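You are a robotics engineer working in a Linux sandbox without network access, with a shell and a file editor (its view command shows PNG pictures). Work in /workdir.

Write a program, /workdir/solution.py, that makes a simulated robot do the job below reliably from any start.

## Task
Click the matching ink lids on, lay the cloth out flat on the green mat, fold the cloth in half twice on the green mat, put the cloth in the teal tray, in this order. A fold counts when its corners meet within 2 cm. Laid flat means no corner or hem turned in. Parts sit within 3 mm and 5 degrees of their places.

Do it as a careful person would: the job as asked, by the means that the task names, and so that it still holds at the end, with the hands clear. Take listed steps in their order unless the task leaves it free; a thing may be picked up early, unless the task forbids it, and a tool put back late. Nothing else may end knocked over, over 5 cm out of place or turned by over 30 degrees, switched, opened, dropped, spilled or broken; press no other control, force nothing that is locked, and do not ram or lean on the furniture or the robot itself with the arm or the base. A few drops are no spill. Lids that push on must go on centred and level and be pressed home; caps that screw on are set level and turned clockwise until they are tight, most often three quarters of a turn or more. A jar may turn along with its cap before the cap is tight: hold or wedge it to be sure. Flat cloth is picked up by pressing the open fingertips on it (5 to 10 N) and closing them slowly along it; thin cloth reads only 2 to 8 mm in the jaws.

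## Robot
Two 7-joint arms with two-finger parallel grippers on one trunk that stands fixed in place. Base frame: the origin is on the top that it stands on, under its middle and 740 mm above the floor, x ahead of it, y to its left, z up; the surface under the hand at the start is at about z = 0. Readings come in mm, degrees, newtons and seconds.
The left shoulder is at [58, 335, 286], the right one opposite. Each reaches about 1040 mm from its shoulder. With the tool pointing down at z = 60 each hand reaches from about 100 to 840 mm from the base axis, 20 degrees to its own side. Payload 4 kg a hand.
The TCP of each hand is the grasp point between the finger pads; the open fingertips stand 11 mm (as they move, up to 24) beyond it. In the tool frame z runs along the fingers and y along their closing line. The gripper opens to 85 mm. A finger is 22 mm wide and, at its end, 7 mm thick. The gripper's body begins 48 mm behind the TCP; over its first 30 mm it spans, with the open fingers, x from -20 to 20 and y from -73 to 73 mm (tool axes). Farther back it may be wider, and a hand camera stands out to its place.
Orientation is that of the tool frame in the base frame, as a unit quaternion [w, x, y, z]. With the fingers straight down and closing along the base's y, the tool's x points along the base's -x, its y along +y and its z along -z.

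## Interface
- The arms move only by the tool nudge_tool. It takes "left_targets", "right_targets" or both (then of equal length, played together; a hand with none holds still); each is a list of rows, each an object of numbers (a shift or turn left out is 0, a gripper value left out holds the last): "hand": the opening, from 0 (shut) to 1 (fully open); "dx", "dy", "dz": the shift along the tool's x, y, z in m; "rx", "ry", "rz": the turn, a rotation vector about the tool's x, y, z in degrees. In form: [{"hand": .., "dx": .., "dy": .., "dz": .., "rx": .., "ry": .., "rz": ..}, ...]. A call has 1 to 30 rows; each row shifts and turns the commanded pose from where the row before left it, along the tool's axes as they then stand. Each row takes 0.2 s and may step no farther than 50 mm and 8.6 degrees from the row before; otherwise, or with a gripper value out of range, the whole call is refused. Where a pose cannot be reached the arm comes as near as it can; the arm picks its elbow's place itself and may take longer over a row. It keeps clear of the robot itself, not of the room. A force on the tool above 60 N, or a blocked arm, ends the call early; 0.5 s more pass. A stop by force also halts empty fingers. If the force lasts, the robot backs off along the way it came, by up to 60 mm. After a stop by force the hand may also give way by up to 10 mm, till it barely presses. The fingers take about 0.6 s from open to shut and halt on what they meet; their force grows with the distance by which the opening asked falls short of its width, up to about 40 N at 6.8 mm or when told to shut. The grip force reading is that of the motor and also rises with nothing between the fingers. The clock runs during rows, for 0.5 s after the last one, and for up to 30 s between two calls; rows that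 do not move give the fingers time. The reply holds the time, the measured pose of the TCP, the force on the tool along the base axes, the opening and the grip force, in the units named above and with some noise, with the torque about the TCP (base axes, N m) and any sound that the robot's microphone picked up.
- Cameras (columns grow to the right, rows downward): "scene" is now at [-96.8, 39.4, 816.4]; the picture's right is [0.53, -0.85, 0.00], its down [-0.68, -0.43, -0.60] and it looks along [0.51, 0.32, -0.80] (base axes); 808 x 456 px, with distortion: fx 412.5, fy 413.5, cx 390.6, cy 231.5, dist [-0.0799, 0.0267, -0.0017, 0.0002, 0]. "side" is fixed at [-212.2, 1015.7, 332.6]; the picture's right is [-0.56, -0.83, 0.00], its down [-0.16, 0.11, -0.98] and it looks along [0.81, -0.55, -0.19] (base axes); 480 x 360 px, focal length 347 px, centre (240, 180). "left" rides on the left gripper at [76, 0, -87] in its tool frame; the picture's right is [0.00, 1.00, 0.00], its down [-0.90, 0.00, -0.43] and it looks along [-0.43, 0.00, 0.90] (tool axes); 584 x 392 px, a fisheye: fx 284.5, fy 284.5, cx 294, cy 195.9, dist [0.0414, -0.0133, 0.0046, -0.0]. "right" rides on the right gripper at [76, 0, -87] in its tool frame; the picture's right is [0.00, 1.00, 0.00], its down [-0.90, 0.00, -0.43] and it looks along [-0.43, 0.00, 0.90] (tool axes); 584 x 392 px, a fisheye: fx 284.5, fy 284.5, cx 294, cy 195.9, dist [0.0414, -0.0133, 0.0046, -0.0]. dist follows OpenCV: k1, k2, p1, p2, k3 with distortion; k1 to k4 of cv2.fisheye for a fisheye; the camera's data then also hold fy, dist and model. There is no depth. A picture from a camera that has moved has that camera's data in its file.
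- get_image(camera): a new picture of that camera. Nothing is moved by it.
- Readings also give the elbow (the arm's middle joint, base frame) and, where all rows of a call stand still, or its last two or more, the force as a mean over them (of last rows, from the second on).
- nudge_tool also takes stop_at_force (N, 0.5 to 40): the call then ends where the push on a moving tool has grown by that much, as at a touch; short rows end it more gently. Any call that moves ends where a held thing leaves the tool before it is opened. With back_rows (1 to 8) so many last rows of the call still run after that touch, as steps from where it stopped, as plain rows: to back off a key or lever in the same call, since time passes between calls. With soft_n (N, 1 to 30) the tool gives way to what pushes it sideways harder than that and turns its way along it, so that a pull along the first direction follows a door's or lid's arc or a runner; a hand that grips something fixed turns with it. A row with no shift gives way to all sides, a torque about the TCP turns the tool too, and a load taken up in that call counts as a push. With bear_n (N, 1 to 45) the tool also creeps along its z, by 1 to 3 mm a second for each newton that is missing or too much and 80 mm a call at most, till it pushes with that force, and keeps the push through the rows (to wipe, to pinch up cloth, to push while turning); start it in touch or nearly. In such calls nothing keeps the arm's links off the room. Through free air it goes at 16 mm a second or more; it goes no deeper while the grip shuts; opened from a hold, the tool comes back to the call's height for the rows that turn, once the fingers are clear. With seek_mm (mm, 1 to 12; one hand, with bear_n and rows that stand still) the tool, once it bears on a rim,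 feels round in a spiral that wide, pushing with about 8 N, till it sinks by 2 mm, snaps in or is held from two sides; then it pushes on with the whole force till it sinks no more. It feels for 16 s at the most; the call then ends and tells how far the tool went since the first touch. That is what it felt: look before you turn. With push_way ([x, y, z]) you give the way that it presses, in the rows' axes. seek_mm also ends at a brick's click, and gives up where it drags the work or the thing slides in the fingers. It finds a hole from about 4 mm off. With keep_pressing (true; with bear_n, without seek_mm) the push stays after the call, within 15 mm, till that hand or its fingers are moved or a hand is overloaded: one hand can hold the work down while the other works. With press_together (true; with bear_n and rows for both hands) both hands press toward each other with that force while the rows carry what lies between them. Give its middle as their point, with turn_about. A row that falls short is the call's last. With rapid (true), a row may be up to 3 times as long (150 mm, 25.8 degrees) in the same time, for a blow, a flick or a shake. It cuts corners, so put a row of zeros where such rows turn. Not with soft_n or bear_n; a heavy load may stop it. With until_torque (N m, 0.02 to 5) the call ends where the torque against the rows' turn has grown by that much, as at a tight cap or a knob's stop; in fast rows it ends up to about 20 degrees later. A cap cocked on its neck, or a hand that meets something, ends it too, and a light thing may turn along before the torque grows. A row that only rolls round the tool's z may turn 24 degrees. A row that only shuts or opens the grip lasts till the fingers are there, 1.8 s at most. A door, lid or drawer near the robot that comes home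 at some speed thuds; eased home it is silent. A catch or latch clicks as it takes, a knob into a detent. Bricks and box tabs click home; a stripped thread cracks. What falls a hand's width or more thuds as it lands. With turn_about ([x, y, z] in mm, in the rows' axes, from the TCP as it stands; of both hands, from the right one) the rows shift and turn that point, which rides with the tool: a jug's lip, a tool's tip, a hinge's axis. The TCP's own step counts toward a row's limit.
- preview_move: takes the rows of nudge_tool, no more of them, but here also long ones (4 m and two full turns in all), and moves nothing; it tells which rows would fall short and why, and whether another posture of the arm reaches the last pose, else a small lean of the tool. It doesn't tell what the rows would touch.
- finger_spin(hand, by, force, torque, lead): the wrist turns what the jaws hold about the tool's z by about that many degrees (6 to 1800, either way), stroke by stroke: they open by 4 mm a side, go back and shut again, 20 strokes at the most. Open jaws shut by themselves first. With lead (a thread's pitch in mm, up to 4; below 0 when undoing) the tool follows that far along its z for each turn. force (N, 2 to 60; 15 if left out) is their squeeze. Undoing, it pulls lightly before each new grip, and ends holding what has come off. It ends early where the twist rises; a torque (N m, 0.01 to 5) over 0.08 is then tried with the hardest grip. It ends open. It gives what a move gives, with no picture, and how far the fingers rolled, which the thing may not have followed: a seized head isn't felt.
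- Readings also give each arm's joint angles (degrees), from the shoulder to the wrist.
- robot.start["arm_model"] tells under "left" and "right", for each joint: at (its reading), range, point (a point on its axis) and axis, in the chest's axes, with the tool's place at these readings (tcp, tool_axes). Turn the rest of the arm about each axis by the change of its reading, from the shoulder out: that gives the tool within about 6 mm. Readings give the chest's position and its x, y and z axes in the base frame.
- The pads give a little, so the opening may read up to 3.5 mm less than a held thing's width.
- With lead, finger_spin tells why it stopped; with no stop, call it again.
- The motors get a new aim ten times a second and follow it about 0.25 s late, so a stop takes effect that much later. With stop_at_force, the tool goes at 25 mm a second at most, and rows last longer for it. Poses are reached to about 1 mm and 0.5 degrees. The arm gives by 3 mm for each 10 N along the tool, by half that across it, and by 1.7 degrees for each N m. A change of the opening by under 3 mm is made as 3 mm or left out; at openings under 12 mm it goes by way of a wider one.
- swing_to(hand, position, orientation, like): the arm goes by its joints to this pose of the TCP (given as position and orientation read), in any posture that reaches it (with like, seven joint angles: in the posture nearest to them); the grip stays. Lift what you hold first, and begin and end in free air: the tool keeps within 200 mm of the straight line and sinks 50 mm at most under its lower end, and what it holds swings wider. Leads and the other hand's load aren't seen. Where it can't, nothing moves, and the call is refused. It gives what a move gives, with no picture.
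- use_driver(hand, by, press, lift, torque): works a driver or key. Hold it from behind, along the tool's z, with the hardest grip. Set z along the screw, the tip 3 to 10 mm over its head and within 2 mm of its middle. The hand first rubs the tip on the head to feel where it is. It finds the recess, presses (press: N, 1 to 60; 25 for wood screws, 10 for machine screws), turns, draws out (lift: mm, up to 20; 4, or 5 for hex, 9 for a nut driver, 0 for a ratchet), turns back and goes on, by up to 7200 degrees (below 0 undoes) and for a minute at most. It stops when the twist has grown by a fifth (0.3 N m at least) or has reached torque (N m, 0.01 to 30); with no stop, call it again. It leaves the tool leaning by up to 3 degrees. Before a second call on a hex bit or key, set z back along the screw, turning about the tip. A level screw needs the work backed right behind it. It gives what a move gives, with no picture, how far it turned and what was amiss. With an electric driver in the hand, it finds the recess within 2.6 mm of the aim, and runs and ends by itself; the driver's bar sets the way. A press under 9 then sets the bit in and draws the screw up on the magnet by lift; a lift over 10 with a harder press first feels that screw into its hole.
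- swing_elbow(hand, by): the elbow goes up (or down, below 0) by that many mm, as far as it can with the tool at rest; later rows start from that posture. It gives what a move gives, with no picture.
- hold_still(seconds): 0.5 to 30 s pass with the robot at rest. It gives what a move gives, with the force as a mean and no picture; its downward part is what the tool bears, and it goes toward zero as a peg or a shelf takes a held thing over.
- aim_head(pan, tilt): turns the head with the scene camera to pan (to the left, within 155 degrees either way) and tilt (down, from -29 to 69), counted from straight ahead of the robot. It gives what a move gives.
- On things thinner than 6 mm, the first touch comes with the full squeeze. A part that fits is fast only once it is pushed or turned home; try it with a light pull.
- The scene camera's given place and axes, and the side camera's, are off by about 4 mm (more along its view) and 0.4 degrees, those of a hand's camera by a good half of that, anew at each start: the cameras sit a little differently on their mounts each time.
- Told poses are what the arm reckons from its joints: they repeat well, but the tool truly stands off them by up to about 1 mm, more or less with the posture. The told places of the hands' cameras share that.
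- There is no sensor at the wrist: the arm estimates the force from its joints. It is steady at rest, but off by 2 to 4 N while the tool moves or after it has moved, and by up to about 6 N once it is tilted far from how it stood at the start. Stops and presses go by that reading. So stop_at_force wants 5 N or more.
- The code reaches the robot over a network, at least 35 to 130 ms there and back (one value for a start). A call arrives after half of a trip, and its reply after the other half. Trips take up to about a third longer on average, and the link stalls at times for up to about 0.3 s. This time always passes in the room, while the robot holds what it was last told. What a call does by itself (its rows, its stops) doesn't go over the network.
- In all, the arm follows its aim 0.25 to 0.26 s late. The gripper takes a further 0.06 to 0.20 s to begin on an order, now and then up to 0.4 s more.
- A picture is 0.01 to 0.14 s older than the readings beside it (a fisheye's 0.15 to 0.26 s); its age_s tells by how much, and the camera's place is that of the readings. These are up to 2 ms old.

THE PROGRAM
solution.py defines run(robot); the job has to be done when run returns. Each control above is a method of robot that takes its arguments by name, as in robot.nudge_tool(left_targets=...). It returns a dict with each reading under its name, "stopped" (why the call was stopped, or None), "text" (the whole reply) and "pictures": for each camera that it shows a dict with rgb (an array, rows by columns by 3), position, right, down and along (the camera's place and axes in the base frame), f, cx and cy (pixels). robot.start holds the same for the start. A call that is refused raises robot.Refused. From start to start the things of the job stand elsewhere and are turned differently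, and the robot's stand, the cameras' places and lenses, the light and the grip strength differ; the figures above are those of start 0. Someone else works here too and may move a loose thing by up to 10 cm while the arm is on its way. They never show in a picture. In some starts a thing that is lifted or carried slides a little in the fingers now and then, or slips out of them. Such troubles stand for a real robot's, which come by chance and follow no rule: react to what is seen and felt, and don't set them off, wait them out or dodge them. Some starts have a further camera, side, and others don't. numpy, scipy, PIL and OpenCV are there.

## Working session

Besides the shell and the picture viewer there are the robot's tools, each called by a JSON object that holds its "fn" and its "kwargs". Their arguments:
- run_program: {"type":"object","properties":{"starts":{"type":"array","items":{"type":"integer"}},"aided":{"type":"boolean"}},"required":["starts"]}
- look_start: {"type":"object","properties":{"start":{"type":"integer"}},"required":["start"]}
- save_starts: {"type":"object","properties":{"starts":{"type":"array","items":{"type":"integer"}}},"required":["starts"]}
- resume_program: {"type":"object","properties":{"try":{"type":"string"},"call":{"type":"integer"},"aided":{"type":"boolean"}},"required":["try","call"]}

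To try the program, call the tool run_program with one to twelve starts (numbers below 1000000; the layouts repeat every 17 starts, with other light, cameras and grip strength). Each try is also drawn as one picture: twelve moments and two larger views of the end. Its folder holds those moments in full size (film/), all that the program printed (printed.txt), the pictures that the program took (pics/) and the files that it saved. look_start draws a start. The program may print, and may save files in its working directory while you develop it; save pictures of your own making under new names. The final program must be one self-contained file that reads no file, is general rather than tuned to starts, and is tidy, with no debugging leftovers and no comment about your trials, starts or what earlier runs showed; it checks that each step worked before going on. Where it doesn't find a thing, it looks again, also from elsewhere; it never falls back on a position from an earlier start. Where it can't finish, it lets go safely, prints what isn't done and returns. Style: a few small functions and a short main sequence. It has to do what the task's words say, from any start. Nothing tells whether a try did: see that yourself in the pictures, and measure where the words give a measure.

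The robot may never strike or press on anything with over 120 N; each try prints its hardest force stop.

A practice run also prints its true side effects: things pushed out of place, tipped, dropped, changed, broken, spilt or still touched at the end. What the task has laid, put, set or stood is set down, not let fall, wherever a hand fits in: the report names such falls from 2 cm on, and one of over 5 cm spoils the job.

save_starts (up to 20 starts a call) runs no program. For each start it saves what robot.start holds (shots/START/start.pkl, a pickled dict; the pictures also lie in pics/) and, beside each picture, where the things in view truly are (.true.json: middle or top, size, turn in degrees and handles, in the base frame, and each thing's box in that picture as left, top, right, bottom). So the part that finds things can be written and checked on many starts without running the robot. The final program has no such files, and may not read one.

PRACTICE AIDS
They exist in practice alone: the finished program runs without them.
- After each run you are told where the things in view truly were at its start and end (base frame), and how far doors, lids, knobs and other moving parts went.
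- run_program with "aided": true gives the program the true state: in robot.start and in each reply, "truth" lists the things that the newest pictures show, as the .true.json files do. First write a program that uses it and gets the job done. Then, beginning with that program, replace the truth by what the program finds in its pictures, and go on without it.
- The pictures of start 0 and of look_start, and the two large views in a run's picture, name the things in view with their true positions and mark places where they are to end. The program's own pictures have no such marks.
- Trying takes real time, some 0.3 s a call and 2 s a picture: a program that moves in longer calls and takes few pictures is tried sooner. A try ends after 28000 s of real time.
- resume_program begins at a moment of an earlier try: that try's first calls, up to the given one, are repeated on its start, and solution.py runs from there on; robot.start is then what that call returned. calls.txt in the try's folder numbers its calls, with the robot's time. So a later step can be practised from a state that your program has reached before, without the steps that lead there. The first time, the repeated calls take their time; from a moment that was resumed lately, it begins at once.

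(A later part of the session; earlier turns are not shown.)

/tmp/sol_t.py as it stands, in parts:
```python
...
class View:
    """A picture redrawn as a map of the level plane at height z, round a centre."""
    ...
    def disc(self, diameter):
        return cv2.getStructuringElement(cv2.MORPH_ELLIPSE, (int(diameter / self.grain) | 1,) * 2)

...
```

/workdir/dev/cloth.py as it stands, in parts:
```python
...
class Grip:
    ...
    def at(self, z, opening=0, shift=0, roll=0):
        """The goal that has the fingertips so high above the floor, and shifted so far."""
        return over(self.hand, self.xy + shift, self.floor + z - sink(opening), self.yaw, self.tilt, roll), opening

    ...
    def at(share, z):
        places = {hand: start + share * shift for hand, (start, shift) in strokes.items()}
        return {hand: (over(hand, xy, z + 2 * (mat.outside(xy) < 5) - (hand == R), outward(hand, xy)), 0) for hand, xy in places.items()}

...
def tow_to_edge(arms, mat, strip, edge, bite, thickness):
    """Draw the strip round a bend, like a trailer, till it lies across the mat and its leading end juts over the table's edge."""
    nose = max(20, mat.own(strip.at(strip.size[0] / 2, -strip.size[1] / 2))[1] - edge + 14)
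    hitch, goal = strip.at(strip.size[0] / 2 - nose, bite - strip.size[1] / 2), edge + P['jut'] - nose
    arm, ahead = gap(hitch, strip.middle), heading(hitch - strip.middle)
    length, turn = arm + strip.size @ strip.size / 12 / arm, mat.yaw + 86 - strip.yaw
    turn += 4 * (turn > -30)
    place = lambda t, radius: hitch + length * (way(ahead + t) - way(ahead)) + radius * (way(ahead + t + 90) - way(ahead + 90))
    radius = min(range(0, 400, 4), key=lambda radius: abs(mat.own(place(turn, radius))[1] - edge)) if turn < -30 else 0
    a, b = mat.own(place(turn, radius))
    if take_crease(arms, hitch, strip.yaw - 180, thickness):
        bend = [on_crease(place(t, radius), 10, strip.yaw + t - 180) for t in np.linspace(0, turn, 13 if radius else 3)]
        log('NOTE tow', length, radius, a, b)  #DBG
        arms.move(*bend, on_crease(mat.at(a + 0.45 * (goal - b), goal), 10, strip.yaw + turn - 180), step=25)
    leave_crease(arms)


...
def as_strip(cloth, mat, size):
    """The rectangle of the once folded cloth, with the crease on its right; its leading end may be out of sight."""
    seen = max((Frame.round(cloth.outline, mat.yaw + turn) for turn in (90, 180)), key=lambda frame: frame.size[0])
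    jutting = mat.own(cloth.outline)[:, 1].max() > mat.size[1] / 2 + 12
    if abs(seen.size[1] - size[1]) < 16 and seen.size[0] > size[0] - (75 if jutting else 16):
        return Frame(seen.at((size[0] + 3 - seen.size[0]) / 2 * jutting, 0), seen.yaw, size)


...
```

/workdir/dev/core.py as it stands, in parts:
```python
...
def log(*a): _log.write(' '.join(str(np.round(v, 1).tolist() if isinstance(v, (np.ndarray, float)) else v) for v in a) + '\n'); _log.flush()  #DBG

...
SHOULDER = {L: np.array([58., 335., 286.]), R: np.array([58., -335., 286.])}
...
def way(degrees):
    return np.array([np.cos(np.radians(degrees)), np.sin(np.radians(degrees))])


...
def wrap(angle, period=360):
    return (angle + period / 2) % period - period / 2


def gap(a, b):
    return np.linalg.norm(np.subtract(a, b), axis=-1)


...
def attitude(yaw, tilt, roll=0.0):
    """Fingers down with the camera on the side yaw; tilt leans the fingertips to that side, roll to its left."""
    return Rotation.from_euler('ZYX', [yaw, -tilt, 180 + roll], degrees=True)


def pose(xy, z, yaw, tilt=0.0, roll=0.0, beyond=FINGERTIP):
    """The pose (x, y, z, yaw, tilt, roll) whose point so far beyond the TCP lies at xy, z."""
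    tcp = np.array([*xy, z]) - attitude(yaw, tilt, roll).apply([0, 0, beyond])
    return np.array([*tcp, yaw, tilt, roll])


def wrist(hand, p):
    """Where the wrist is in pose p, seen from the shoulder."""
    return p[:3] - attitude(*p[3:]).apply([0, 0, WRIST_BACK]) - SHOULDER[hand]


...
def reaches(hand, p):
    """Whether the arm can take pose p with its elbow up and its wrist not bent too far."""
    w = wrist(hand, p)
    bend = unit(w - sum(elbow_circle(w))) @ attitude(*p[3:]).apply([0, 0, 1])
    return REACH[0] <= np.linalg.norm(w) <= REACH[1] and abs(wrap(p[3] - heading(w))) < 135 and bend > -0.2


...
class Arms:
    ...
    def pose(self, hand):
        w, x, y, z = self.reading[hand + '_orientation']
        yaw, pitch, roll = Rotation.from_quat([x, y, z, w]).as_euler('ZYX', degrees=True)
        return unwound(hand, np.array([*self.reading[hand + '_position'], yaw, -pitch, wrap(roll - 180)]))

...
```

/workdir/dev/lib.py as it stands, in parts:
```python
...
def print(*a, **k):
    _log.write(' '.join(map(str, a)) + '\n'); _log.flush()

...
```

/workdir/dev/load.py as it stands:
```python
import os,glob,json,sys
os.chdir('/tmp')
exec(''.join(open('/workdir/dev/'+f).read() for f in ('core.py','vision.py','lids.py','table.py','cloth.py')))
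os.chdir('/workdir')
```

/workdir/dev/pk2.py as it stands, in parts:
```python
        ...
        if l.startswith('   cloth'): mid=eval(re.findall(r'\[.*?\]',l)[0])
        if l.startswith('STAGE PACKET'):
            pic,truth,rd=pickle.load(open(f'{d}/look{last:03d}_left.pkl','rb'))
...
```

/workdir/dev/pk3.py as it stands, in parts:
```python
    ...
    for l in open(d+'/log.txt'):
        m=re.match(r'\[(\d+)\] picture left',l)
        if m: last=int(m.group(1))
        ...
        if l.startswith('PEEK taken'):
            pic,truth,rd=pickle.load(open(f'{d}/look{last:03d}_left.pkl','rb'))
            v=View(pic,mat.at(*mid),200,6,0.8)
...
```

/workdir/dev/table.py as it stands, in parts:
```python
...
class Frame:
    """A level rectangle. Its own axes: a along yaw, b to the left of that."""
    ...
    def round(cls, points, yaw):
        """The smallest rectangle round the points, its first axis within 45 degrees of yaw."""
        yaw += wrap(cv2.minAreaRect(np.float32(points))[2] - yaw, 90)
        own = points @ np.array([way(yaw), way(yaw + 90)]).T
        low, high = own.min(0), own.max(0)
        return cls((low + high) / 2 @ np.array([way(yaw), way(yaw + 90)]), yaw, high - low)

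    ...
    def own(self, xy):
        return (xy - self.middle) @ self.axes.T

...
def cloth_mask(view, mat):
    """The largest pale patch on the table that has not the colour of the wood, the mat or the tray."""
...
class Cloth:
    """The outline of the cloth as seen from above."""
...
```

View /tmp/a.png

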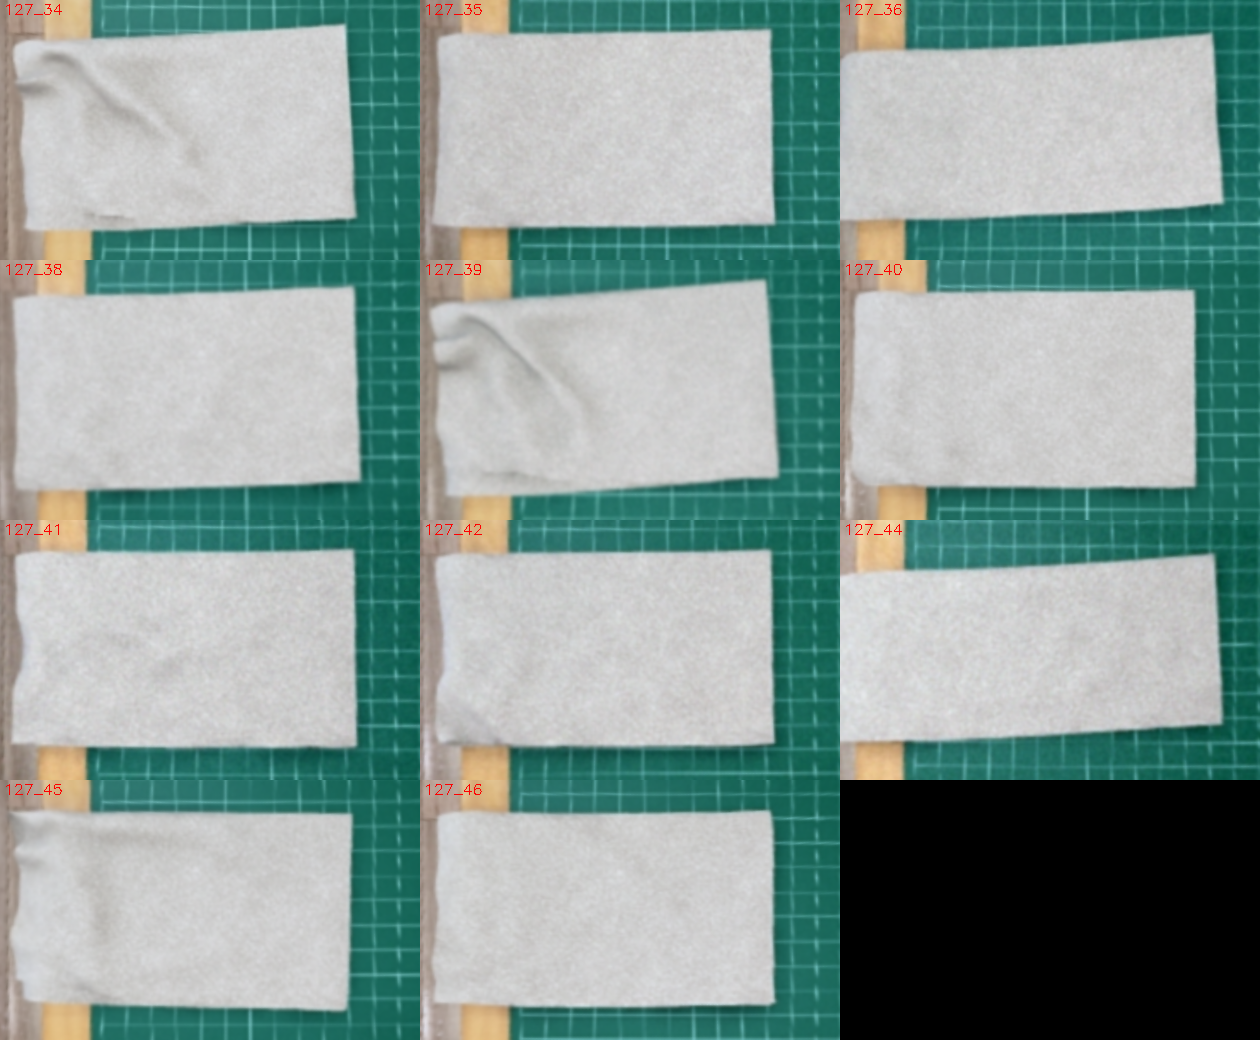

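View /tmp/b.png

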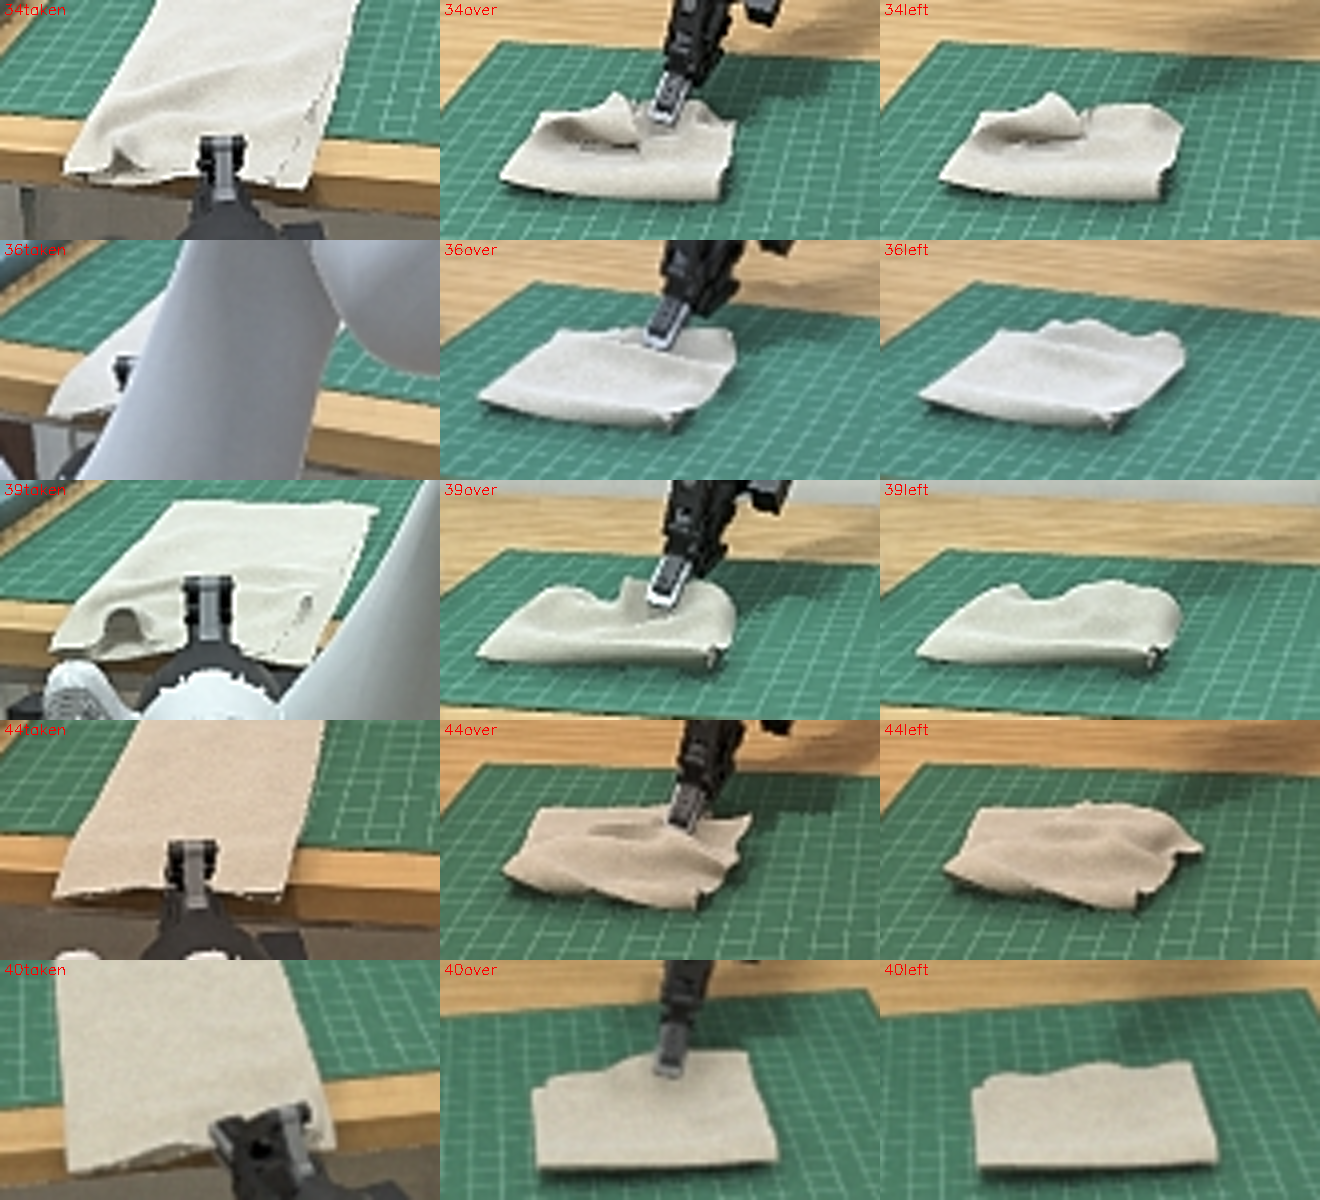

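```bash
cd /workdir; cat > dev/reach2.py <<'E'
import sys,glob,re
exec(open('/workdir/dev/load.py').read())
for d in sorted(glob.glob(f'runs/{sys.argv[1]}_*'),key=lambda d:int(d.split('start')[1])):
    mat=None
    for l in open(d+'/log.txt'):
        if l.startswith('   green'):
            g=re.findall(r'\[.*?\]',l); sz=eval(g[1])
            if max(sz)>300: mat=Frame(eval(g[0]),float(l.split(']')[1].split()[0]),sz)
        m=re.search(r' l n=\d+ p=(\[.*?\])',l)
        if m: p=np.array(eval(m.group(1)))
        if l.startswith('NOTE strip'): yaw=float(l.split()[2])
        if l.startswith(('PEEK taken','PEEK over')):
            tip=p[:3]+attitude(*p[3:]).apply([0,0,24])
            if 'taken' in l: t0=mat.own(tip[:2])
            else:
                t1=mat.own(tip[:2]); dd=t1-t0
                print(d[5:],t0.round(),t1.round(),'side',round(dd@way(yaw-90),1),'along',round(dd@way(yaw)),'wrist',round(np.linalg.norm(wrist(L,p))),mat.own(SHOULDER[L][:2]).round(),tip[2].round())
E
python3 dev/reach2.py 127;python3 dev/reach2.py 126; python3 dev/reach2.py 121
```

```text
127_start34 [ -4. 226.] [-3.  7.] side -10.8 along -218 wrist 726 [-555.  321.] 17.0
127_start35 [ -2. 229.] [-8. -3.] side -8.3 along -232 wrist 725 [-554.  325.] 16.0
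127_start36 [ 23. 223.] [ 16. -26.] side -19.8 along -249 wrist 726 [-555.  269.] 17.0
127_start38 [ -3. 220.] [-7. -6.] side -9.0 along -226 wrist 724 [-552.  321.] 22.0
127_start39 [ -1. 224.] [-4. 15.] side -17.5 along -208 wrist 726 [-558.  321.] 17.0
127_start40 [  3. 221.] [ -0. -12.] side -3.6 along -233 wrist 727 [-554.  319.] 19.0
127_start41 [  9. 220.] [ 2. -7.] side -6.8 along -227 wrist 726 [-555.  318.] 17.0
127_start42 [  5. 223.] [-1. -2.] side -7.8 along -225 wrist 724 [-557.  320.] 17.0
127_start44 [ 25. 223.] [-6. -1.] side -41.3 along -222 wrist 727 [-551.  320.] 16.0
127_start45 [ -2. 226.] [-4. -3.] side 0.6 along -229 wrist 691 [-506.  323.] 17.0
127_start46 [ 10. 222.] [ 4. -2.] side -5.2 along -224 wrist 727 [-558.  316.] 18.0
126_start17 [ -0. 217.] [-1. -5.] side -7.6 along -222 wrist 725 [-553.  313.] 17.0
126_start17 [ 18. 218.] [-7.  0.] side -42.3 along -215 wrist 728 [-553.  313.] 14.0
126_start18 [  8. 223.] [3. 3.] side -10.2 along -220 wrist 726 [-554.  322.] 16.0
126_start18 [ 22. 223.] [-7.  2.] side -39.8 along -220 wrist 727 [-554.  322.] 15.0
126_start19 [  3. 224.] [ 5. -8.] side -0.8 along -232 wrist 697 [-556.  272.] 17.0
126_start21 [  9. 221.] [2. 4.] side -12.1 along -217 wrist 728 [-556.  320.] 18.0
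126_start25 [  0. 221.] [-2.  1.] side -9.8 along -220 wrist 725 [-556.  318.] 16.0
126_start27 [ 10. 222.] [4. 1.] side -11.0 along -221 wrist 726 [-554.  320.] 17.0
126_start29 [ 27. 220.] [-6. 18.] side -54.1 along -197 wrist 724 [-556.  318.] 16.0
126_start31 [ -9. 224.] [ 3. -9.] side 0.0 along -233 wrist 674 [-508.  272.] 16.0
126_start32 [ -1. 218.] [  9. -13.] side 1.6 along -232 wrist 711 [-503.  316.] 17.0Traceback (most recent call last):
  File "/workdir/dev/reach2.py", line 16, in <module>
    t1=mat.own(tip[:2]); dd=t1-t0
                               ^^
NameError: name 't0' is not defined. Did you mean: 't1'?
```

```bash
cd /workdir; cat > /tmp/x.py <<'E'
exec(open('/workdir/dev/load.py').read())
def ew(xy,z,bar,lean,tilt):
    yaw, pitch, roll = (Rotation.from_rotvec(np.r_[way(bar), 0] * -lean, degrees=True) * attitude(bar, tilt)).as_euler('ZYX', degrees=True)
    return pose(xy, z, yaw, -pitch, wrap(roll - 180))
for name,mid in (('usual',(677,500)),('near',(641,464)),('left',(641,535))):
  mat=Frame(mid,45,(380,360))
  for a,Ln,yaw in ((0,277,90),(10,277,94),(25,316,93),(28,316,96)):
    out=way(45+yaw); s=mat.at(a,223); e=s-(Ln-46)*out
    print(name,a,Ln,yaw,[(t,[ (round(np.linalg.norm(wrist(L,p))),int(reaches(L,p))) for p in (ew(s,0,yaw-45,85,t),ew(e,17,yaw-45,-45,t),ew(e-40*out,26,yaw-45,-45,t))]) for t in (15,22,28,34)])
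E
python3 /tmp/x.py
```

```text
usual 0 277 90 [(15, [(579, 1), (729, 0), (759, 0)]), (22, [(544, 1), (698, 1), (729, 0)]), (28, [(514, 1), (671, 1), (703, 1)]), (34, [(485, 1), (645, 1), (677, 1)])]
usual 10 277 94 [(15, [(567, 1), (760, 0), (792, 0)]), (22, [(531, 1), (730, 0), (762, 0)]), (28, [(502, 1), (704, 1), (737, 0)]), (34, [(474, 1), (678, 1), (711, 1)])]
usual 25 316 93 [(15, [(584, 1), (794, 0), (826, 0)]), (22, [(548, 1), (764, 0), (797, 0)]), (28, [(518, 1), (739, 0), (771, 0)]), (34, [(490, 1), (713, 1), (745, 0)])]
usual 28 316 96 [(15, [(571, 1), (816, 0), (848, 0)]), (22, [(535, 1), (786, 0), (819, 0)]), (28, [(506, 1), (761, 0), (794, 0)]), (34, [(478, 1), (736, 0), (769, 0)])]
near 0 277 90 [(15, [(539, 1), (697, 1), (729, 0)]), (22, [(505, 1), (668, 1), (700, 1)]), (28, [(476, 1), (642, 1), (676, 1)]), (34, [(448, 1), (617, 1), (651, 1)])]
near 10 277 94 [(15, [(527, 1), (727, 0), (760, 0)]), (22, [(492, 1), (698, 1), (732, 0)]), (28, [(464, 1), (674, 1), (707, 1)]), (34, [(436, 1), (649, 1), (683, 1)])]
near 25 316 93 [(15, [(543, 1), (762, 0), (795, 0)]), (22, [(508, 1), (734, 0), (767, 0)]), (28, [(479, 1), (709, 1), (742, 0)]), (34, [(452, 1), (684, 1), (718, 1)])]
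near 28 316 96 [(15, [(530, 1), (782, 0), (816, 0)]), (22, [(496, 1), (755, 0), (788, 0)]), (28, [(467, 1), (730, 0), (764, 0)]), (34, [(440, 1), (706, 1), (740, 0)])]
left 0 277 90 [(15, [(600, 1), (691, 1), (720, 0)]), (22, [(565, 1), (659, 1), (689, 1)]), (28, [(535, 1), (631, 1), (662, 1)]), (34, [(505, 1), (604, 1), (635, 1)])]
left 10 277 94 [(15, [(587, 1), (723, 0), (754, 0)]), (22, [(552, 1), (692, 1), (723, 0)]), (28, [(522, 1), (665, 1), (697, 1)]), (34, [(493, 1), (639, 1), (670, 1)])]
left 25 316 93 [(15, [(604, 1), (757, 0), (787, 0)]), (22, [(568, 1), (726, 0), (757, 0)]), (28, [(538, 1), (699, 1), (731, 0)]), (34, [(509, 1), (672, 1), (704, 1)])]
left 28 316 96 [(15, [(591, 1), (779, 0), (810, 0)]), (22, [(555, 1), (749, 0), (780, 0)]), (28, [(525, 1), (722, 0), (754, 0)]), (34, [(496, 1), (696, 1), (729, 0)])]
```

```bash
cd /workdir; for d in runs/127_start{34,39,45,35,36,38,40,41,42,44,46} runs/126_start{31,17,18,19,21,25,27,32}; do echo "$d $(grep -m1 -B12 'NOTE tow' $d/log.txt | grep -E '^NOTE \[|^\[.*t=' | tail -5 | sed -E 's/.* p=\[[^,]*,[^,]*,([^,]*),[^,]*,([^,]*),([^]]*)\] F=(\[[^]]*\]) w=([0-9.]*).*/z\1 r\3 F\4 w\5/; s/NOTE \[[^]]*\] \[[^,]*,[^,]*,([^,]*),[^,]*,([^,]*),(.*)\]/aim\1 t\2 r\3/' | tr '\n' '|')"; done; cat > /tmp/st.py <<'E'
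import sys,glob,re,pickle
exec(open('/workdir/dev/load.py').read())
tiles=[]
for nm in sys.argv[1].split(','):
    d='runs/%s_start%s'%tuple(nm.split('_')); last=None; mat=None
    for l in open(d+'/log.txt'):
        m=re.match(r'\[(\d+)\] picture left',l)
        if m: last=int(m.group(1))
        if l.startswith('   green'):
            g=re.findall(r'\[.*?\]',l); sz=eval(g[1])
            if max(sz)>300: mat=Frame(eval(g[0]),float(l.split(']')[1].split()[0]),sz)
        if l.startswith('   cloth'): mid=eval(re.findall(r'\[.*?\]',l)[0])
        if l.startswith('NOTE tow'):
            pic,truth,rd=pickle.load(open(f'{d}/look{last:03d}_left.pkl','rb'))
            v=View(pic,mat.at(*mid),200,6,0.8)
            g=v.rgb.copy(); m=np.median(g[200:300,200:300].reshape(-1,3),0)
            im=np.clip((g/m-0.55)/0.6*255,0,255).astype(np.uint8)
            im=np.ascontiguousarray(im[::-1])
            im=cv2.warpAffine(im,cv2.getRotationMatrix2D((250,250),45,1),(500,500))[40:460,120:380].copy()
            cv2.putText(im,nm,(3,14),0,0.5,(255,0,0),1)
            tiles.append(im); break
n=6
while len(tiles)%n: tiles.append(tiles[0]*0)
cv2.imwrite('/tmp/a.png',np.vstack([np.hstack(tiles[i:i+n]) for i in range(0,len(tiles),n)])[...,::-1])
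E
python3 /tmp/st.py 127_34,127_39,127_45,126_31,127_35,127_38,127_40,127_41,127_42,127_46,126_17,126_18
```

```text
runs/127_start34 z 35.1 r -1.8 F[1.2, 0.3, 3.8] w46.4|z 24.0 r -2.2 F[-0.3, 0.1, 12.9] w46.8|aim 20.0 t 0.0 r -2.0|z 27.4 r -14.7 F[-0.1, 1.7, 6.1] w3.1|z 27.3 r -14.8 F[-0.2, 1.9, 6.7] w3.1|
runs/127_start39 z 35.7 r -2.0 F[0.3, -0.6, 0.3] w46.5|z 24.5 r -2.2 F[-4.3, -1.8, 10.5] w46.8|aim 20.0 t 0.0 r -2.0|z 27.2 r -14.7 F[-0.9, 0.5, 3.3] w2.8|z 27.2 r -14.7 F[-0.4, -0.3, 3.1] w2.8|
runs/127_start45 z 36.6 r -2.0 F[-0.6, -0.6, 2.0] w46.4|z 24.8 r -2.2 F[-1.8, -2.0, 8.1] w46.8|aim 20.0 t 0.0 r -2.0|z 28.2 r -14.9 F[-1.2, -0.3, 5.2] w2.4|z 28.2 r -15.0 F[-0.6, 2.2, 4.1] w2.4|
runs/127_start35 z 35.2 r -1.9 F[0.7, 0.7, 0.8] w46.4|z 24.7 r -2.2 F[-1.4, -1.1, 8.3] w47.4|aim 20.0 t -0.0 r -2.0|z 27.1 r -14.9 F[1.1, 1.2, 0.1] w3.2|z 27.3 r -15.0 F[1.0, 1.2, -0.4] w3.2|
runs/127_start36 z 36.0 r -1.8 F[-0.1, -0.3, 0.9] w46.1|z 24.6 r -2.2 F[-1.0, -0.1, 8.9] w46.3|aim 20.0 t 0.0 r -2.0|z 27.0 r -15.0 F[0.0, 0.8, 1.1] w2.9|z 27.0 r -15.0 F[-0.1, 0.9, 0.9] w2.9|
runs/127_start38 z 36.4 r -2.0 F[0.2, 0.8, 0.5] w46.4|z 25.3 r -2.5 F[-0.8, -1.1, 8.8] w46.8|aim 20.0 t 0.0 r -2.0|z 27.8 r -15.5 F[0.1, 0.4, 0.8] w2.4|z 27.8 r -15.4 F[0.1, 0.5, 0.6] w2.4|
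runs/127_start40 z 33.8 r -1.8 F[1.1, 0.0, 2.6] w46.4|z 24.7 r -2.2 F[-1.7, -2.0, 13.5] w47.2|aim 20.0 t 0.0 r -2.0|z 27.2 r -14.8 F[1.0, 0.7, 4.9] w2.3|z 27.2 r -15.0 F[1.5, 0.7, 5.0] w2.3|
runs/127_start41 z 35.9 r -2.0 F[-1.1, 1.2, 1.5] w46.4|z 24.5 r -2.3 F[-3.1, 0.0, 9.7] w46.9|aim 20.0 t 0.0 r -2.0|z 27.4 r -14.8 F[-0.4, -1.0, 1.3] w2.9|z 27.3 r -14.9 F[-0.1, -1.1, 1.0] w2.9|
runs/127_start42 z 37.2 r -1.8 F[-1.6, 0.3, -2.3] w46.0|z 24.8 r -2.1 F[-1.6, 1.5, 5.7] w46.3|aim 20.0 t 0.0 r -2.0|z 27.4 r -14.9 F[-1.6, 0.1, -2.1] w2.9|z 27.4 r -14.9 F[-1.6, 0.3, -2.7] w2.9|
runs/127_start44 z 33.9 r -2.0 F[1.2, -2.2, 0.5] w46.4|z 24.3 r -2.4 F[-2.1, -0.6, 9.8] w47.6|aim 20.0 t 0.0 r -2.0|z 27.1 r -14.9 F[-0.9, 0.1, 3.2] w2.8|z 27.1 r -15.1 F[-1.0, 0.3, 3.6] w2.8|
runs/127_start46 z 36.2 r -1.7 F[-0.8, 0.8, 0.1] w46.4|z 24.7 r -2.0 F[-2.1, -2.4, 9.8] w46.8|aim 20.0 t 0.0 r -2.0|z 27.0 r -14.8 F[-1.3, 1.6, 0.9] w2.8|z 27.0 r -14.8 F[-1.4, 1.7, 0.9] w2.8|
runs/126_start31 z 34.0 r -2.1 F[-0.6, 0.1, 0.0] w46.2|z 24.5 r -2.3 F[-1.2, -0.5, 11.2] w47.4|aim 20.0 t 0.0 r -2.0|z 27.5 r -14.9 F[-0.7, 1.1, 5.4] w8.5|z 27.3 r -15.0 F[-1.2, 0.2, 5.4] w7.0|
runs/126_start17 z 36.2 r -1.9 F[1.6, 1.4, -0.1] w46.4|z 24.4 r -2.2 F[-1.1, 0.4, 9.8] w46.7|aim 20.0 t 0.0 r -2.0|z 27.4 r -14.9 F[0.1, 2.8, 0.4] w3.2|z 27.3 r -14.8 F[0.2, 2.4, 0.1] w2.9|
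runs/126_start18 z 35.4 r -1.9 F[0.4, 0.6, -1.1] w46.4|z 24.5 r -2.2 F[-2.4, 0.2, 6.4] w47.6|aim 20.0 t 0.0 r -2.0|z 27.2 r -14.9 F[-1.2, 1.6, 1.0] w2.8|z 27.2 r -15.0 F[-1.4, 1.4, 1.7] w2.8|
runs/126_start19 z 35.4 r -1.9 F[-1.9, -0.4, 0.2] w46.4|z 24.1 r -2.1 F[-2.9, -0.9, 9.1] w46.7|aim 20.0 t 0.0 r -2.0|z 26.8 r -14.8 F[-0.1, -1.5, 2.0] w2.4|z 26.6 r -14.9 F[0.3, -1.9, 2.9] w2.4|
runs/126_start21 z 35.9 r -1.7 F[-1.6, -2.0, 0.1] w46.0|z 24.1 r -2.1 F[-2.9, -1.7, 9.1] w46.4|aim 20.0 t 0.0 r -2.0|z 27.0 r -14.5 F[-1.4, 0.2, 0.7] w2.8|z 27.0 r -14.6 F[-1.5, 0.2, 1.1] w2.8|
runs/126_start25 z 33.9 r -2.2 F[-0.2, 1.4, 1.9] w46.0|z 25.1 r -2.3 F[-2.9, -0.8, 14.6] w47.2|aim 20.0 t 0.0 r -2.0|z 28.0 r -14.8 F[-1.8, 0.3, 6.9] w3.2|z 28.0 r -14.9 F[-1.9, 0.5, 7.2] w3.2|
runs/126_start27 z 34.1 r -1.9 F[-0.5, -0.4, -0.2] w46.4|z 24.5 r -2.1 F[-2.3, -0.2, 8.9] w47.2|aim 20.0 t 0.0 r -2.0|z 26.8 r -15.0 F[-0.5, 2.0, 2.6] w2.7|z 26.8 r -15.1 F[-0.7, 2.7, 2.8] w2.7|
runs/126_start32 z 35.6 r -2.2 F[0.8, 0.3, 1.3] w46.5|z 24.6 r -2.3 F[-1.6, 0.4, 10.5] w46.9|aim 20.0 t 0.0 r -2.0|z 27.4 r -15.1 F[-1.1, -0.1, 0.4] w2.6|z 27.4 r -15.1 F[-0.7, 0.0, 0.2] w2.6|
```

View /tmp/a.png

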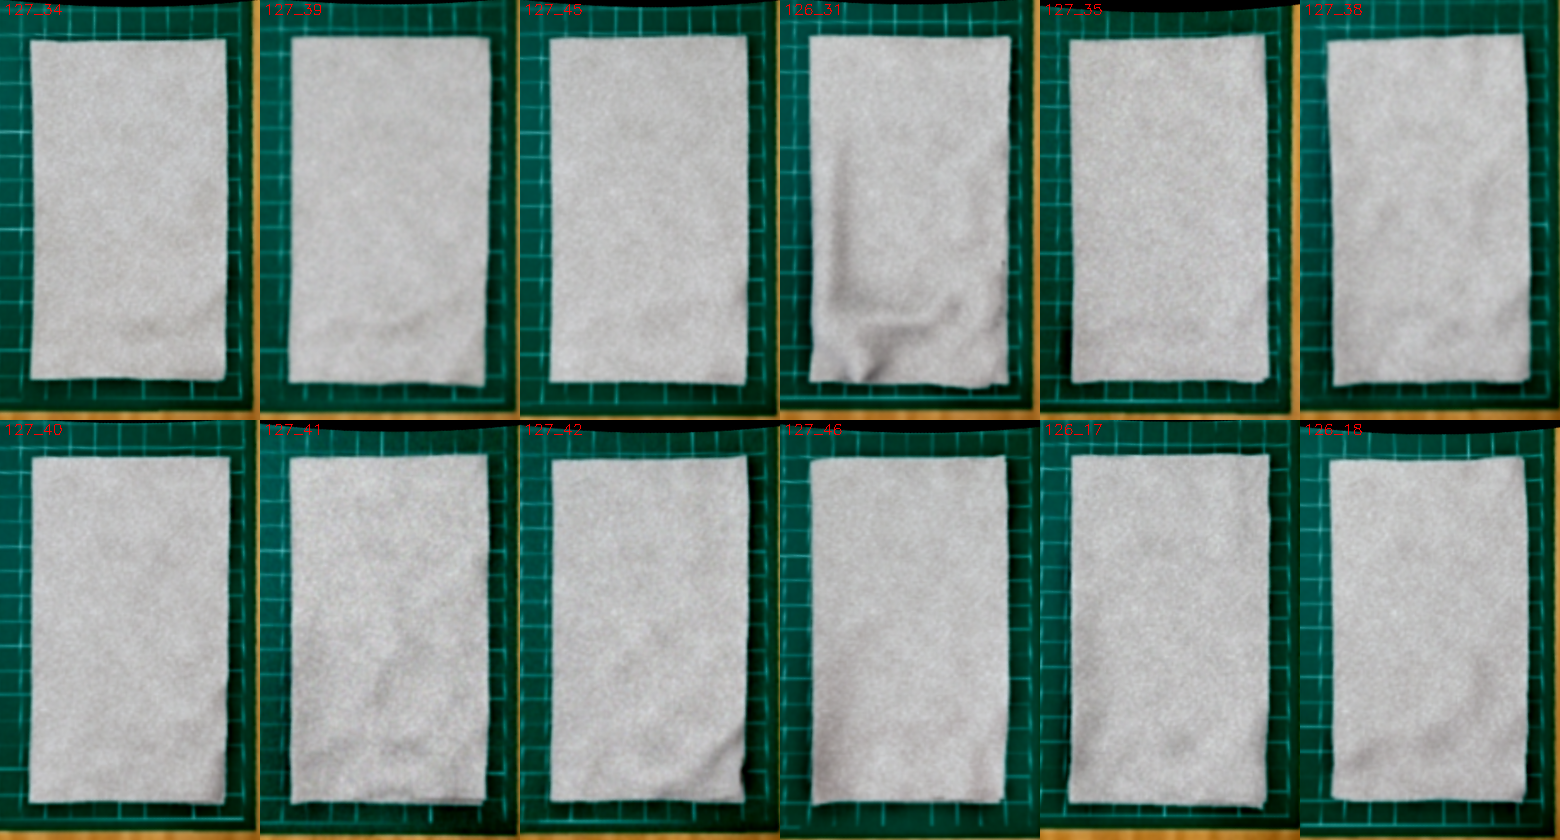

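```bash
cd /workdir; cat > dev/ruck.py <<'E'
import sys,glob,re,pickle
exec(open('/workdir/dev/load.py').read())
P={}
def log(*a): pass
def ridges(cloth,region):
    v=cloth.view; m=cv2.erode(cloth.mask.astype(np.uint8),v.disc(10)).astype(np.float32)
    bl=lambda s: cv2.GaussianBlur(v.light*m,(0,0),s/v.grain)/(cv2.GaussianBlur(m,(0,0),s/v.grain)+1e-6)
    d=np.abs(bl(2)-bl(8))[(m>0)&region]
    return np.sqrt(np.mean(d**2))*1000, np.percentile(d,98)*1000
res=[]
for run in sys.argv[1].split(','):
  for d in sorted(glob.glob(f'runs/{run}_*'),key=lambda d:int(d.split('start')[1])):
    last=None; mat=None; n=0
    for l in open(d+'/log.txt'):
        m=re.match(r'\[(\d+)\] picture left',l)
        if m: last=int(m.group(1))
        if l.startswith('   green'):
            g=re.findall(r'\[.*?\]',l); sz=eval(g[1])
            if max(sz)>300: mat=Frame(eval(g[0]),float(l.split(']')[1].split()[0]),sz)
        if l.startswith('   cloth'): mid=eval(re.findall(r'\[.*?\]',l)[0])
        if l.startswith('STAGE FLAT'): n=0
        if l.startswith('NOTE strip'):
            n+=1
            if n>2: continue
            pic,truth,rd=pickle.load(open(f'{d}/look{last:03d}_left.pkl','rb'))
            v=View(pic,mat.at(*mid),300,6,1.5); c=Cloth(v,cloth_mask(v,mat))
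            size=np.array(eval(re.search(r'\[.*?\]',l).group(0))); st=as_strip(c,mat,size)
            own=st.own(v.xy)
            region=(own[...,0]>size[0]/2-100)&(own[...,1]<0)&(mat.own(v.xy)[...,1]<212)
            sh=''
            if 'cloth' in truth:
                k=np.array(truth['cloth']['own_corners'],float); o=st.own(k[:,:2]); i=np.argsort(-o[:,0])[:2]; i=i[np.argsort(-k[i,2])]
                sh=(o[i[0]]-o[i[1]]).round()
            res.append((*np.round(ridges(c,region)),d[5:],n,sh))
for r in sorted(res,key=lambda r:r[:2]): print(*r)
E
python3 dev/ruck.py 118,121,123,126,127 | awk '{printf "%s; ", $0} END{print ""}' | sed 's/_start/_/g; s/\.0//g; s/  */ /g'
```

```text
0 1 126_25 2 [-4. -1.]; 1 3 118_9 1 [-4. -1.]; 1 3 121_3 2 [ 1. -4.]; 1 4 118_9 2 [-4. -2.]; 4 9 118_0 2 [ 5. -1.]; 4 9 121_15 2 [11. 3.]; 4 9 123_10 2 [1. 1.]; 4 9 126_32 2 [-6. 1.]; 4 9 127_38 2 ; 4 9 127_46 2 ; 4 10 121_15 1 [ 2. -4.]; 4 10 121_16 2 [2. 1.]; 4 10 126_21 2 [-5. -1.]; 4 11 118_11 2 [2. 2.]; 5 11 118_13 2 [ 6. -1.]; 5 11 121_6 2 [-2. -1.]; 5 11 123_0 2 [-1. 1.]; 5 11 126_18 2 [-4. 0.]; 5 11 126_25 1 [-6. -0.]; 5 11 126_26 1 [-5. -4.]; 5 11 127_35 2 ; 5 11 127_40 2 ; 5 11 127_45 1 ; 5 12 118_2 2 [ 1. -1.]; 5 12 118_5 2 [ 2. -2.]; 5 12 118_11 1 [2. 2.]; 5 12 121_3 1 [-5. -4.]; 5 12 121_7 2 [ 3. -5.]; 5 12 121_10 2 [9. 1.]; 5 12 123_6 2 [-3. 2.]; 5 12 126_27 2 [2. 1.]; 5 12 127_34 1 ; 5 12 127_42 2 ; 5 13 121_10 1 [-1. -3.]; 5 13 123_4 2 [11. 3.]; 5 13 126_21 1 [-6. 0.]; 5 13 127_36 2 ; 6 12 121_16 1 [-4. 0.]; 6 13 118_3 1 [3. 1.]; 6 13 118_3 2 [1. 1.]; 6 13 118_4 2 [-1. 1.]; 6 13 121_6 1 [-3. 0.]; 6 13 126_18 2 [ 1. -1.]; 6 13 126_32 1 [-8. 4.]; 6 13 127_40 1 ; 6 14 118_0 1 [-6. -0.]; 6 14 118_2 1 [-6. 0.]; 6 14 123_0 1 [-6. -0.]; 6 14 123_5 2 [-1. 1.]; 6 14 126_17 2 [-4. -1.];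 6 14 126_18 1 [-1. 1.]; 6 14 127_36 1 ; 6 14 127_39 1 ; 6 14 127_44 1 ; 6 14 127_44 2 ; 6 15 118_3 1 [-6. -2.]; 6 15 123_4 2 [14. 4.]; 6 15 123_11 1 [-7. -1.]; 6 15 126_27 1 [-6. 3.]; 6 15 127_35 1 ; 6 16 121_8 2 [14. -4.]; 6 17 126_19 2 [-1. 0.]; 7 15 123_6 1 [ 5. -5.]; 7 16 118_4 1 [-6. 1.]; 7 16 121_7 1 [-6. -7.]; 7 16 121_8 1 [-9. -1.]; 7 16 123_4 1 [-4. 2.]; 7 16 123_4 1 [7. 3.]; 7 16 123_8 1 [-6. 2.]; 7 16 123_11 2 [ 4. -9.]; 7 16 123_13 1 [-2. -4.]; 7 16 127_38 1 ; 7 17 118_7 1 [-7. 0.]; 7 17 118_13 1 [-3. 0.]; 7 17 121_5 2 [-9. -0.]; 7 17 126_17 2 [ 2. -1.]; 7 17 127_41 2 ; 7 17 127_42 1 ; 8 18 126_19 1 [-5. 1.]; 8 18 127_46 1 ; 8 19 118_5 1 [-7. 0.]; 8 19 123_10 1 [-6. 1.]; 8 22 126_18 1 [ 6. -2.]; 8 24 126_17 1 [ 2. -6.]; 9 19 118_5 2 [-14. -2.]; 9 22 121_5 1 [-10. 0.]; 9 22 123_5 1 [-5. 2.]; 9 22 126_17 1 [ 6. -4.]; 9 25 121_1 2 [-12. 34.]; 10 23 127_41 1 ; 10 27 118_5 1 [9. 3.]; 12 29 127_45 2 ; 12 33 123_8 2 [-4. -1.]; 13 39 118_3 2 [-6. 0.]; 14 47 118_7 2 [-6. -2.]; 15 45 123_13 2 [-2. -5.]; 16 34 123_1 2 [ 1. -16.]; 16 49 126_29 2 [-0. 37.]; 18 47 127_39 2 ; 19 50 126_31 1 [-2. 15.]; 20 47 127_34 2 ; 21 72 126_29 1 [ 8. -51.]; 22 54 126_31 2 [ 5. -34.]; 24 62 123_1 1 [-8. -9.]; 26 97 121_1 1 [ 2. -10.]; 
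```

```bash
cd /workdir; cat > dev/pf.py <<'E'
import sys,glob,re,pickle
exec(open('/workdir/dev/load.py').read())
P={}
def log(*a): pass
def shading(cloth):
    v=cloth.view; m=cv2.erode(cloth.mask.astype(np.uint8),v.disc(10)).astype(np.float32)
    bl=lambda s: cv2.GaussianBlur(v.light*m,(0,0),s/v.grain)/(cv2.GaussianBlur(m,(0,0),s/v.grain)+1e-6)
    return (bl(8)-bl(1.5))*m*1000
res=[]
fin={'127_35':13,'127_38':16,'127_39':33,'127_40':5,'127_41':16,'127_42':15,'127_45':23,'127_46':19,'127_34':-1,'127_36':-1,'127_44':-1}
for run in sys.argv[1].split(','):
  for d in sorted(glob.glob(f'runs/{run}_*'),key=lambda d:int(d.split('start')[1])):
    last=None; mat=None; nm=d[5:].replace('_start','_')
    for l in open(d+'/log.txt'):
        m=re.match(r'\[(\d+)\] picture left',l)
        if m: last=int(m.group(1))
        if l.startswith('   green'):
            g=re.findall(r'\[.*?\]',l); sz=eval(g[1])
            if max(sz)>300: mat=Frame(eval(g[0]),float(l.split(']')[1].split()[0]),sz)
        if l.startswith('   cloth'): mid=eval(re.findall(r'\[.*?\]',l)[0])
        if l.startswith('NOTE strip'): sl=(last,mid,np.array(eval(re.search(r'\[.*?\]',l).group(0))))
        if l.startswith('STAGE PACKET'):
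            pic,truth,rd=pickle.load(open(f'{d}/look{sl[0]:03d}_left.pkl','rb'))
            v=View(pic,mat.at(*sl[1]),300,6,1.5); st=as_strip(Cloth(v,cloth_mask(v,mat)),mat,sl[2])
            pic,truth,rd=pickle.load(open(f'{d}/look{last:03d}_left.pkl','rb'))
            v=View(pic,mat.at(*mid),300,8,1.5); c=Cloth(v,cloth_mask(v,mat))
            corner=st.size/2*(-1,1)
            own=(st.own(v.xy)-corner)*(1,-1)   # inward coordinates
            sh=shading(c)
            near=(own.min(-1)>13)&(own.max(-1)<70)
            whole=(own.min(-1)>13)&(own[...,0]<st.size[0]/2-40)&(own[...,1]<st.size[1]-40)
            o=(st.own(c.outline)-corner)*(1,-1)
            bey=np.maximum(-o[np.linalg.norm(o,axis=1)<40].min(0,initial=40),0)
            tip=np.linalg.norm(o,axis=1).min()
            ln=o[o[:,1]<50,0].max()-st.size[0]/2
            if 'cloth' in truth:
                k=np.array(truth['cloth']['own_corners'],float); t=gap(k[:,None],k[None]).max(); kk=((st.own(k[:,:2])-corner)*(1,-1))[np.argsort(k[:,2])].round().astype(int).tolist()
            else: t=fin[nm]; kk=''
            res.append((round(t),nm,'line',round(sh[near].max()),round(sh[whole].max()),'bey',bey.round().astype(int).tolist(),'tip',round(tip),'len',round(ln),str(kk).replace(' ','')))
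for r in sorted(res,key=lambda r:r[:2]): print(*r)
E
python3 dev/pf.py 118,121,123,126,127
```

```text
-1 127_34 line 236 402 bey [1, 9] tip 4 len -1 
-1 127_36 line 135 135 bey [1, 21] tip 2 len 6 
-1 127_44 line 320 320 bey [1, 0] tip 5 len 15 
5 127_40 line 23 23 bey [3, 5] tip 2 len 1 
7 118_13 line 33 33 bey [7, 2] tip 1 len -6 [[-1,-1],[-1,-1],[-6,0],[-2,-4]]
7 121_3 line 16 18 bey [0, 0] tip 7 len 1 [[-1,4],[-2,2],[0,4],[3,4]]
7 123_5 line 29 29 bey [0, 0] tip 2 len 1 [[-3,-1],[-5,-4],[0,-1],[0,0]]
7 126_32 line 28 175 bey [0, 0] tip 10 len 9 [[5,-1],[3,0],[5,5],[6,2]]
9 118_2 line 24 25 bey [6, 3] tip 1 len -4 [[3,5],[0,2],[-3,2],[-3,0]]
9 121_16 line 103 103 bey [0, 0] tip 5 len 2 [[2,6],[-2,4],[1,0],[5,8]]
11 118_4 line 25 25 bey [2, 5] tip 2 len 1 [[0,1],[-1,-1],[1,-5],[8,-5]]
13 118_0 line 21 33 bey [8, 4] tip 2 len -4 [[0,-3],[1,-2],[-7,-6],[0,-1]]
13 127_35 line 23 23 bey [0, 11] tip 2 len 1 
15 127_42 line 38 38 bey [1, 7] tip 3 len 0 
16 126_25 line 96 104 bey [0, 8] tip 10 len 12 [[11,-1],[7,-1],[19,-5],[22,-7]]
16 127_38 line 17 21 bey [1, 8] tip 3 len 2 
16 127_41 line 26 32 bey [1, 15] tip 2 len 2 
17 121_7 line 38 38 bey [0, 2] tip 7 len 3 [[-1,3],[15,-3],[-1,1],[3,4]]
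17 123_1 line 19 19 bey [4, 3] tip 1 len -2 [[2,3],[5,0],[-2,12],[2,-4]]
17 123_4 line 225 448 bey [1, 1] tip 2 len 8 [[-1,9],[11,-3],[11,3],[-1,1]]
17 126_17 line 71 272 bey [0, 7] tip 9 len 14 [[6,1],[20,-3],[13,1],[4,2]]
18 121_15 line 16 26 bey [5, 7] tip 1 len -1 [[4,0],[2,1],[-7,2],[2,-3]]
19 121_6 line 408 408 bey [2, 2] tip 1 len 3 [[-1,3],[9,19],[-2,4],[5,3]]
19 127_46 line 23 23 bey [2, 7] tip 3 len 1 
21 123_10 line 23 31 bey [12, 5] tip 3 len -6 [[-15,4],[6,-1],[3,-6],[-12,-3]]
22 126_18 line 99 99 bey [0, 10] tip 5 len 5 [[5,-1],[3,1],[18,-8],[20,-10]]
23 127_45 line 19 23 bey [8, 0] tip 4 len -1 
24 118_11 line 33 33 bey [18, 0] tip 3 len -13 [[-2,2],[-1,0],[-19,13],[-12,4]]
24 126_21 line 100 109 bey [0, 14] tip 7 len 11 [[8,-1],[5,-1],[19,-13],[24,-16]]
28 123_8 line 244 300 bey [7, 4] tip 3 len 1 [[-9,17],[10,-3],[2,-1],[0,-5]]
29 118_7 line 46 46 bey [12, 19] tip 2 len -5 [[-4,-7],[1,2],[3,7],[2,-22]]
31 123_6 line 134 134 bey [0, 15] tip 1 len 9 [[0,3],[-3,3],[22,-7],[24,-9]]
31 126_19 line 30 30 bey [0, 1] tip 5 len 6 [[8,-1],[5,-3],[20,24],[6,2]]
33 127_39 line 187 187 bey [0, 10] tip 3 len 11 
35 121_10 line 152 152 bey [2, 0] tip 2 len -2 [[-2,-2],[-2,-2],[-2,5],[10,16]]
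36 126_31 line 19 28 bey [2, 2] tip 3 len 0 [[1,-2],[8,-3],[4,1],[0,31]]
38 126_27 line 149 149 bey [0, 3] tip 8 len 8 [[9,1],[4,0],[20,33],[21,-5]]
47 121_5 line 154 154 bey [1, 15] tip 3 len 16 [[-1,-2],[-4,-2],[39,-19],[35,-23]]
59 123_13 line 80 476 bey [25, 4] tip 7 len -8 [[2,4],[12,2],[-29,30],[17,-4]]
68 126_18 line 382 382 bey [0, 0] tip 12 len 33 [[10,0],[70,-30],[14,8],[56,-28]]
87 123_11 line 220 220 bey [36, 37] tip 1 len -20 [[3,0],[-3,1],[78,-29],[25,-23]]
99 126_29 line 302 302 bey [0, 0] tip 6 len 45 [[94,-31],[4,2],[0,1],[62,17]]
136 118_5 line 195 318 bey [19, 4] tip 15 len 48 [[-24,16],[-7,27],[12,-9],[105,-26]]
213 121_1 line 295 295 bey [4, 0] tip 10 len 89 [[17,5],[3,10],[3,24],[207,-35]]
```

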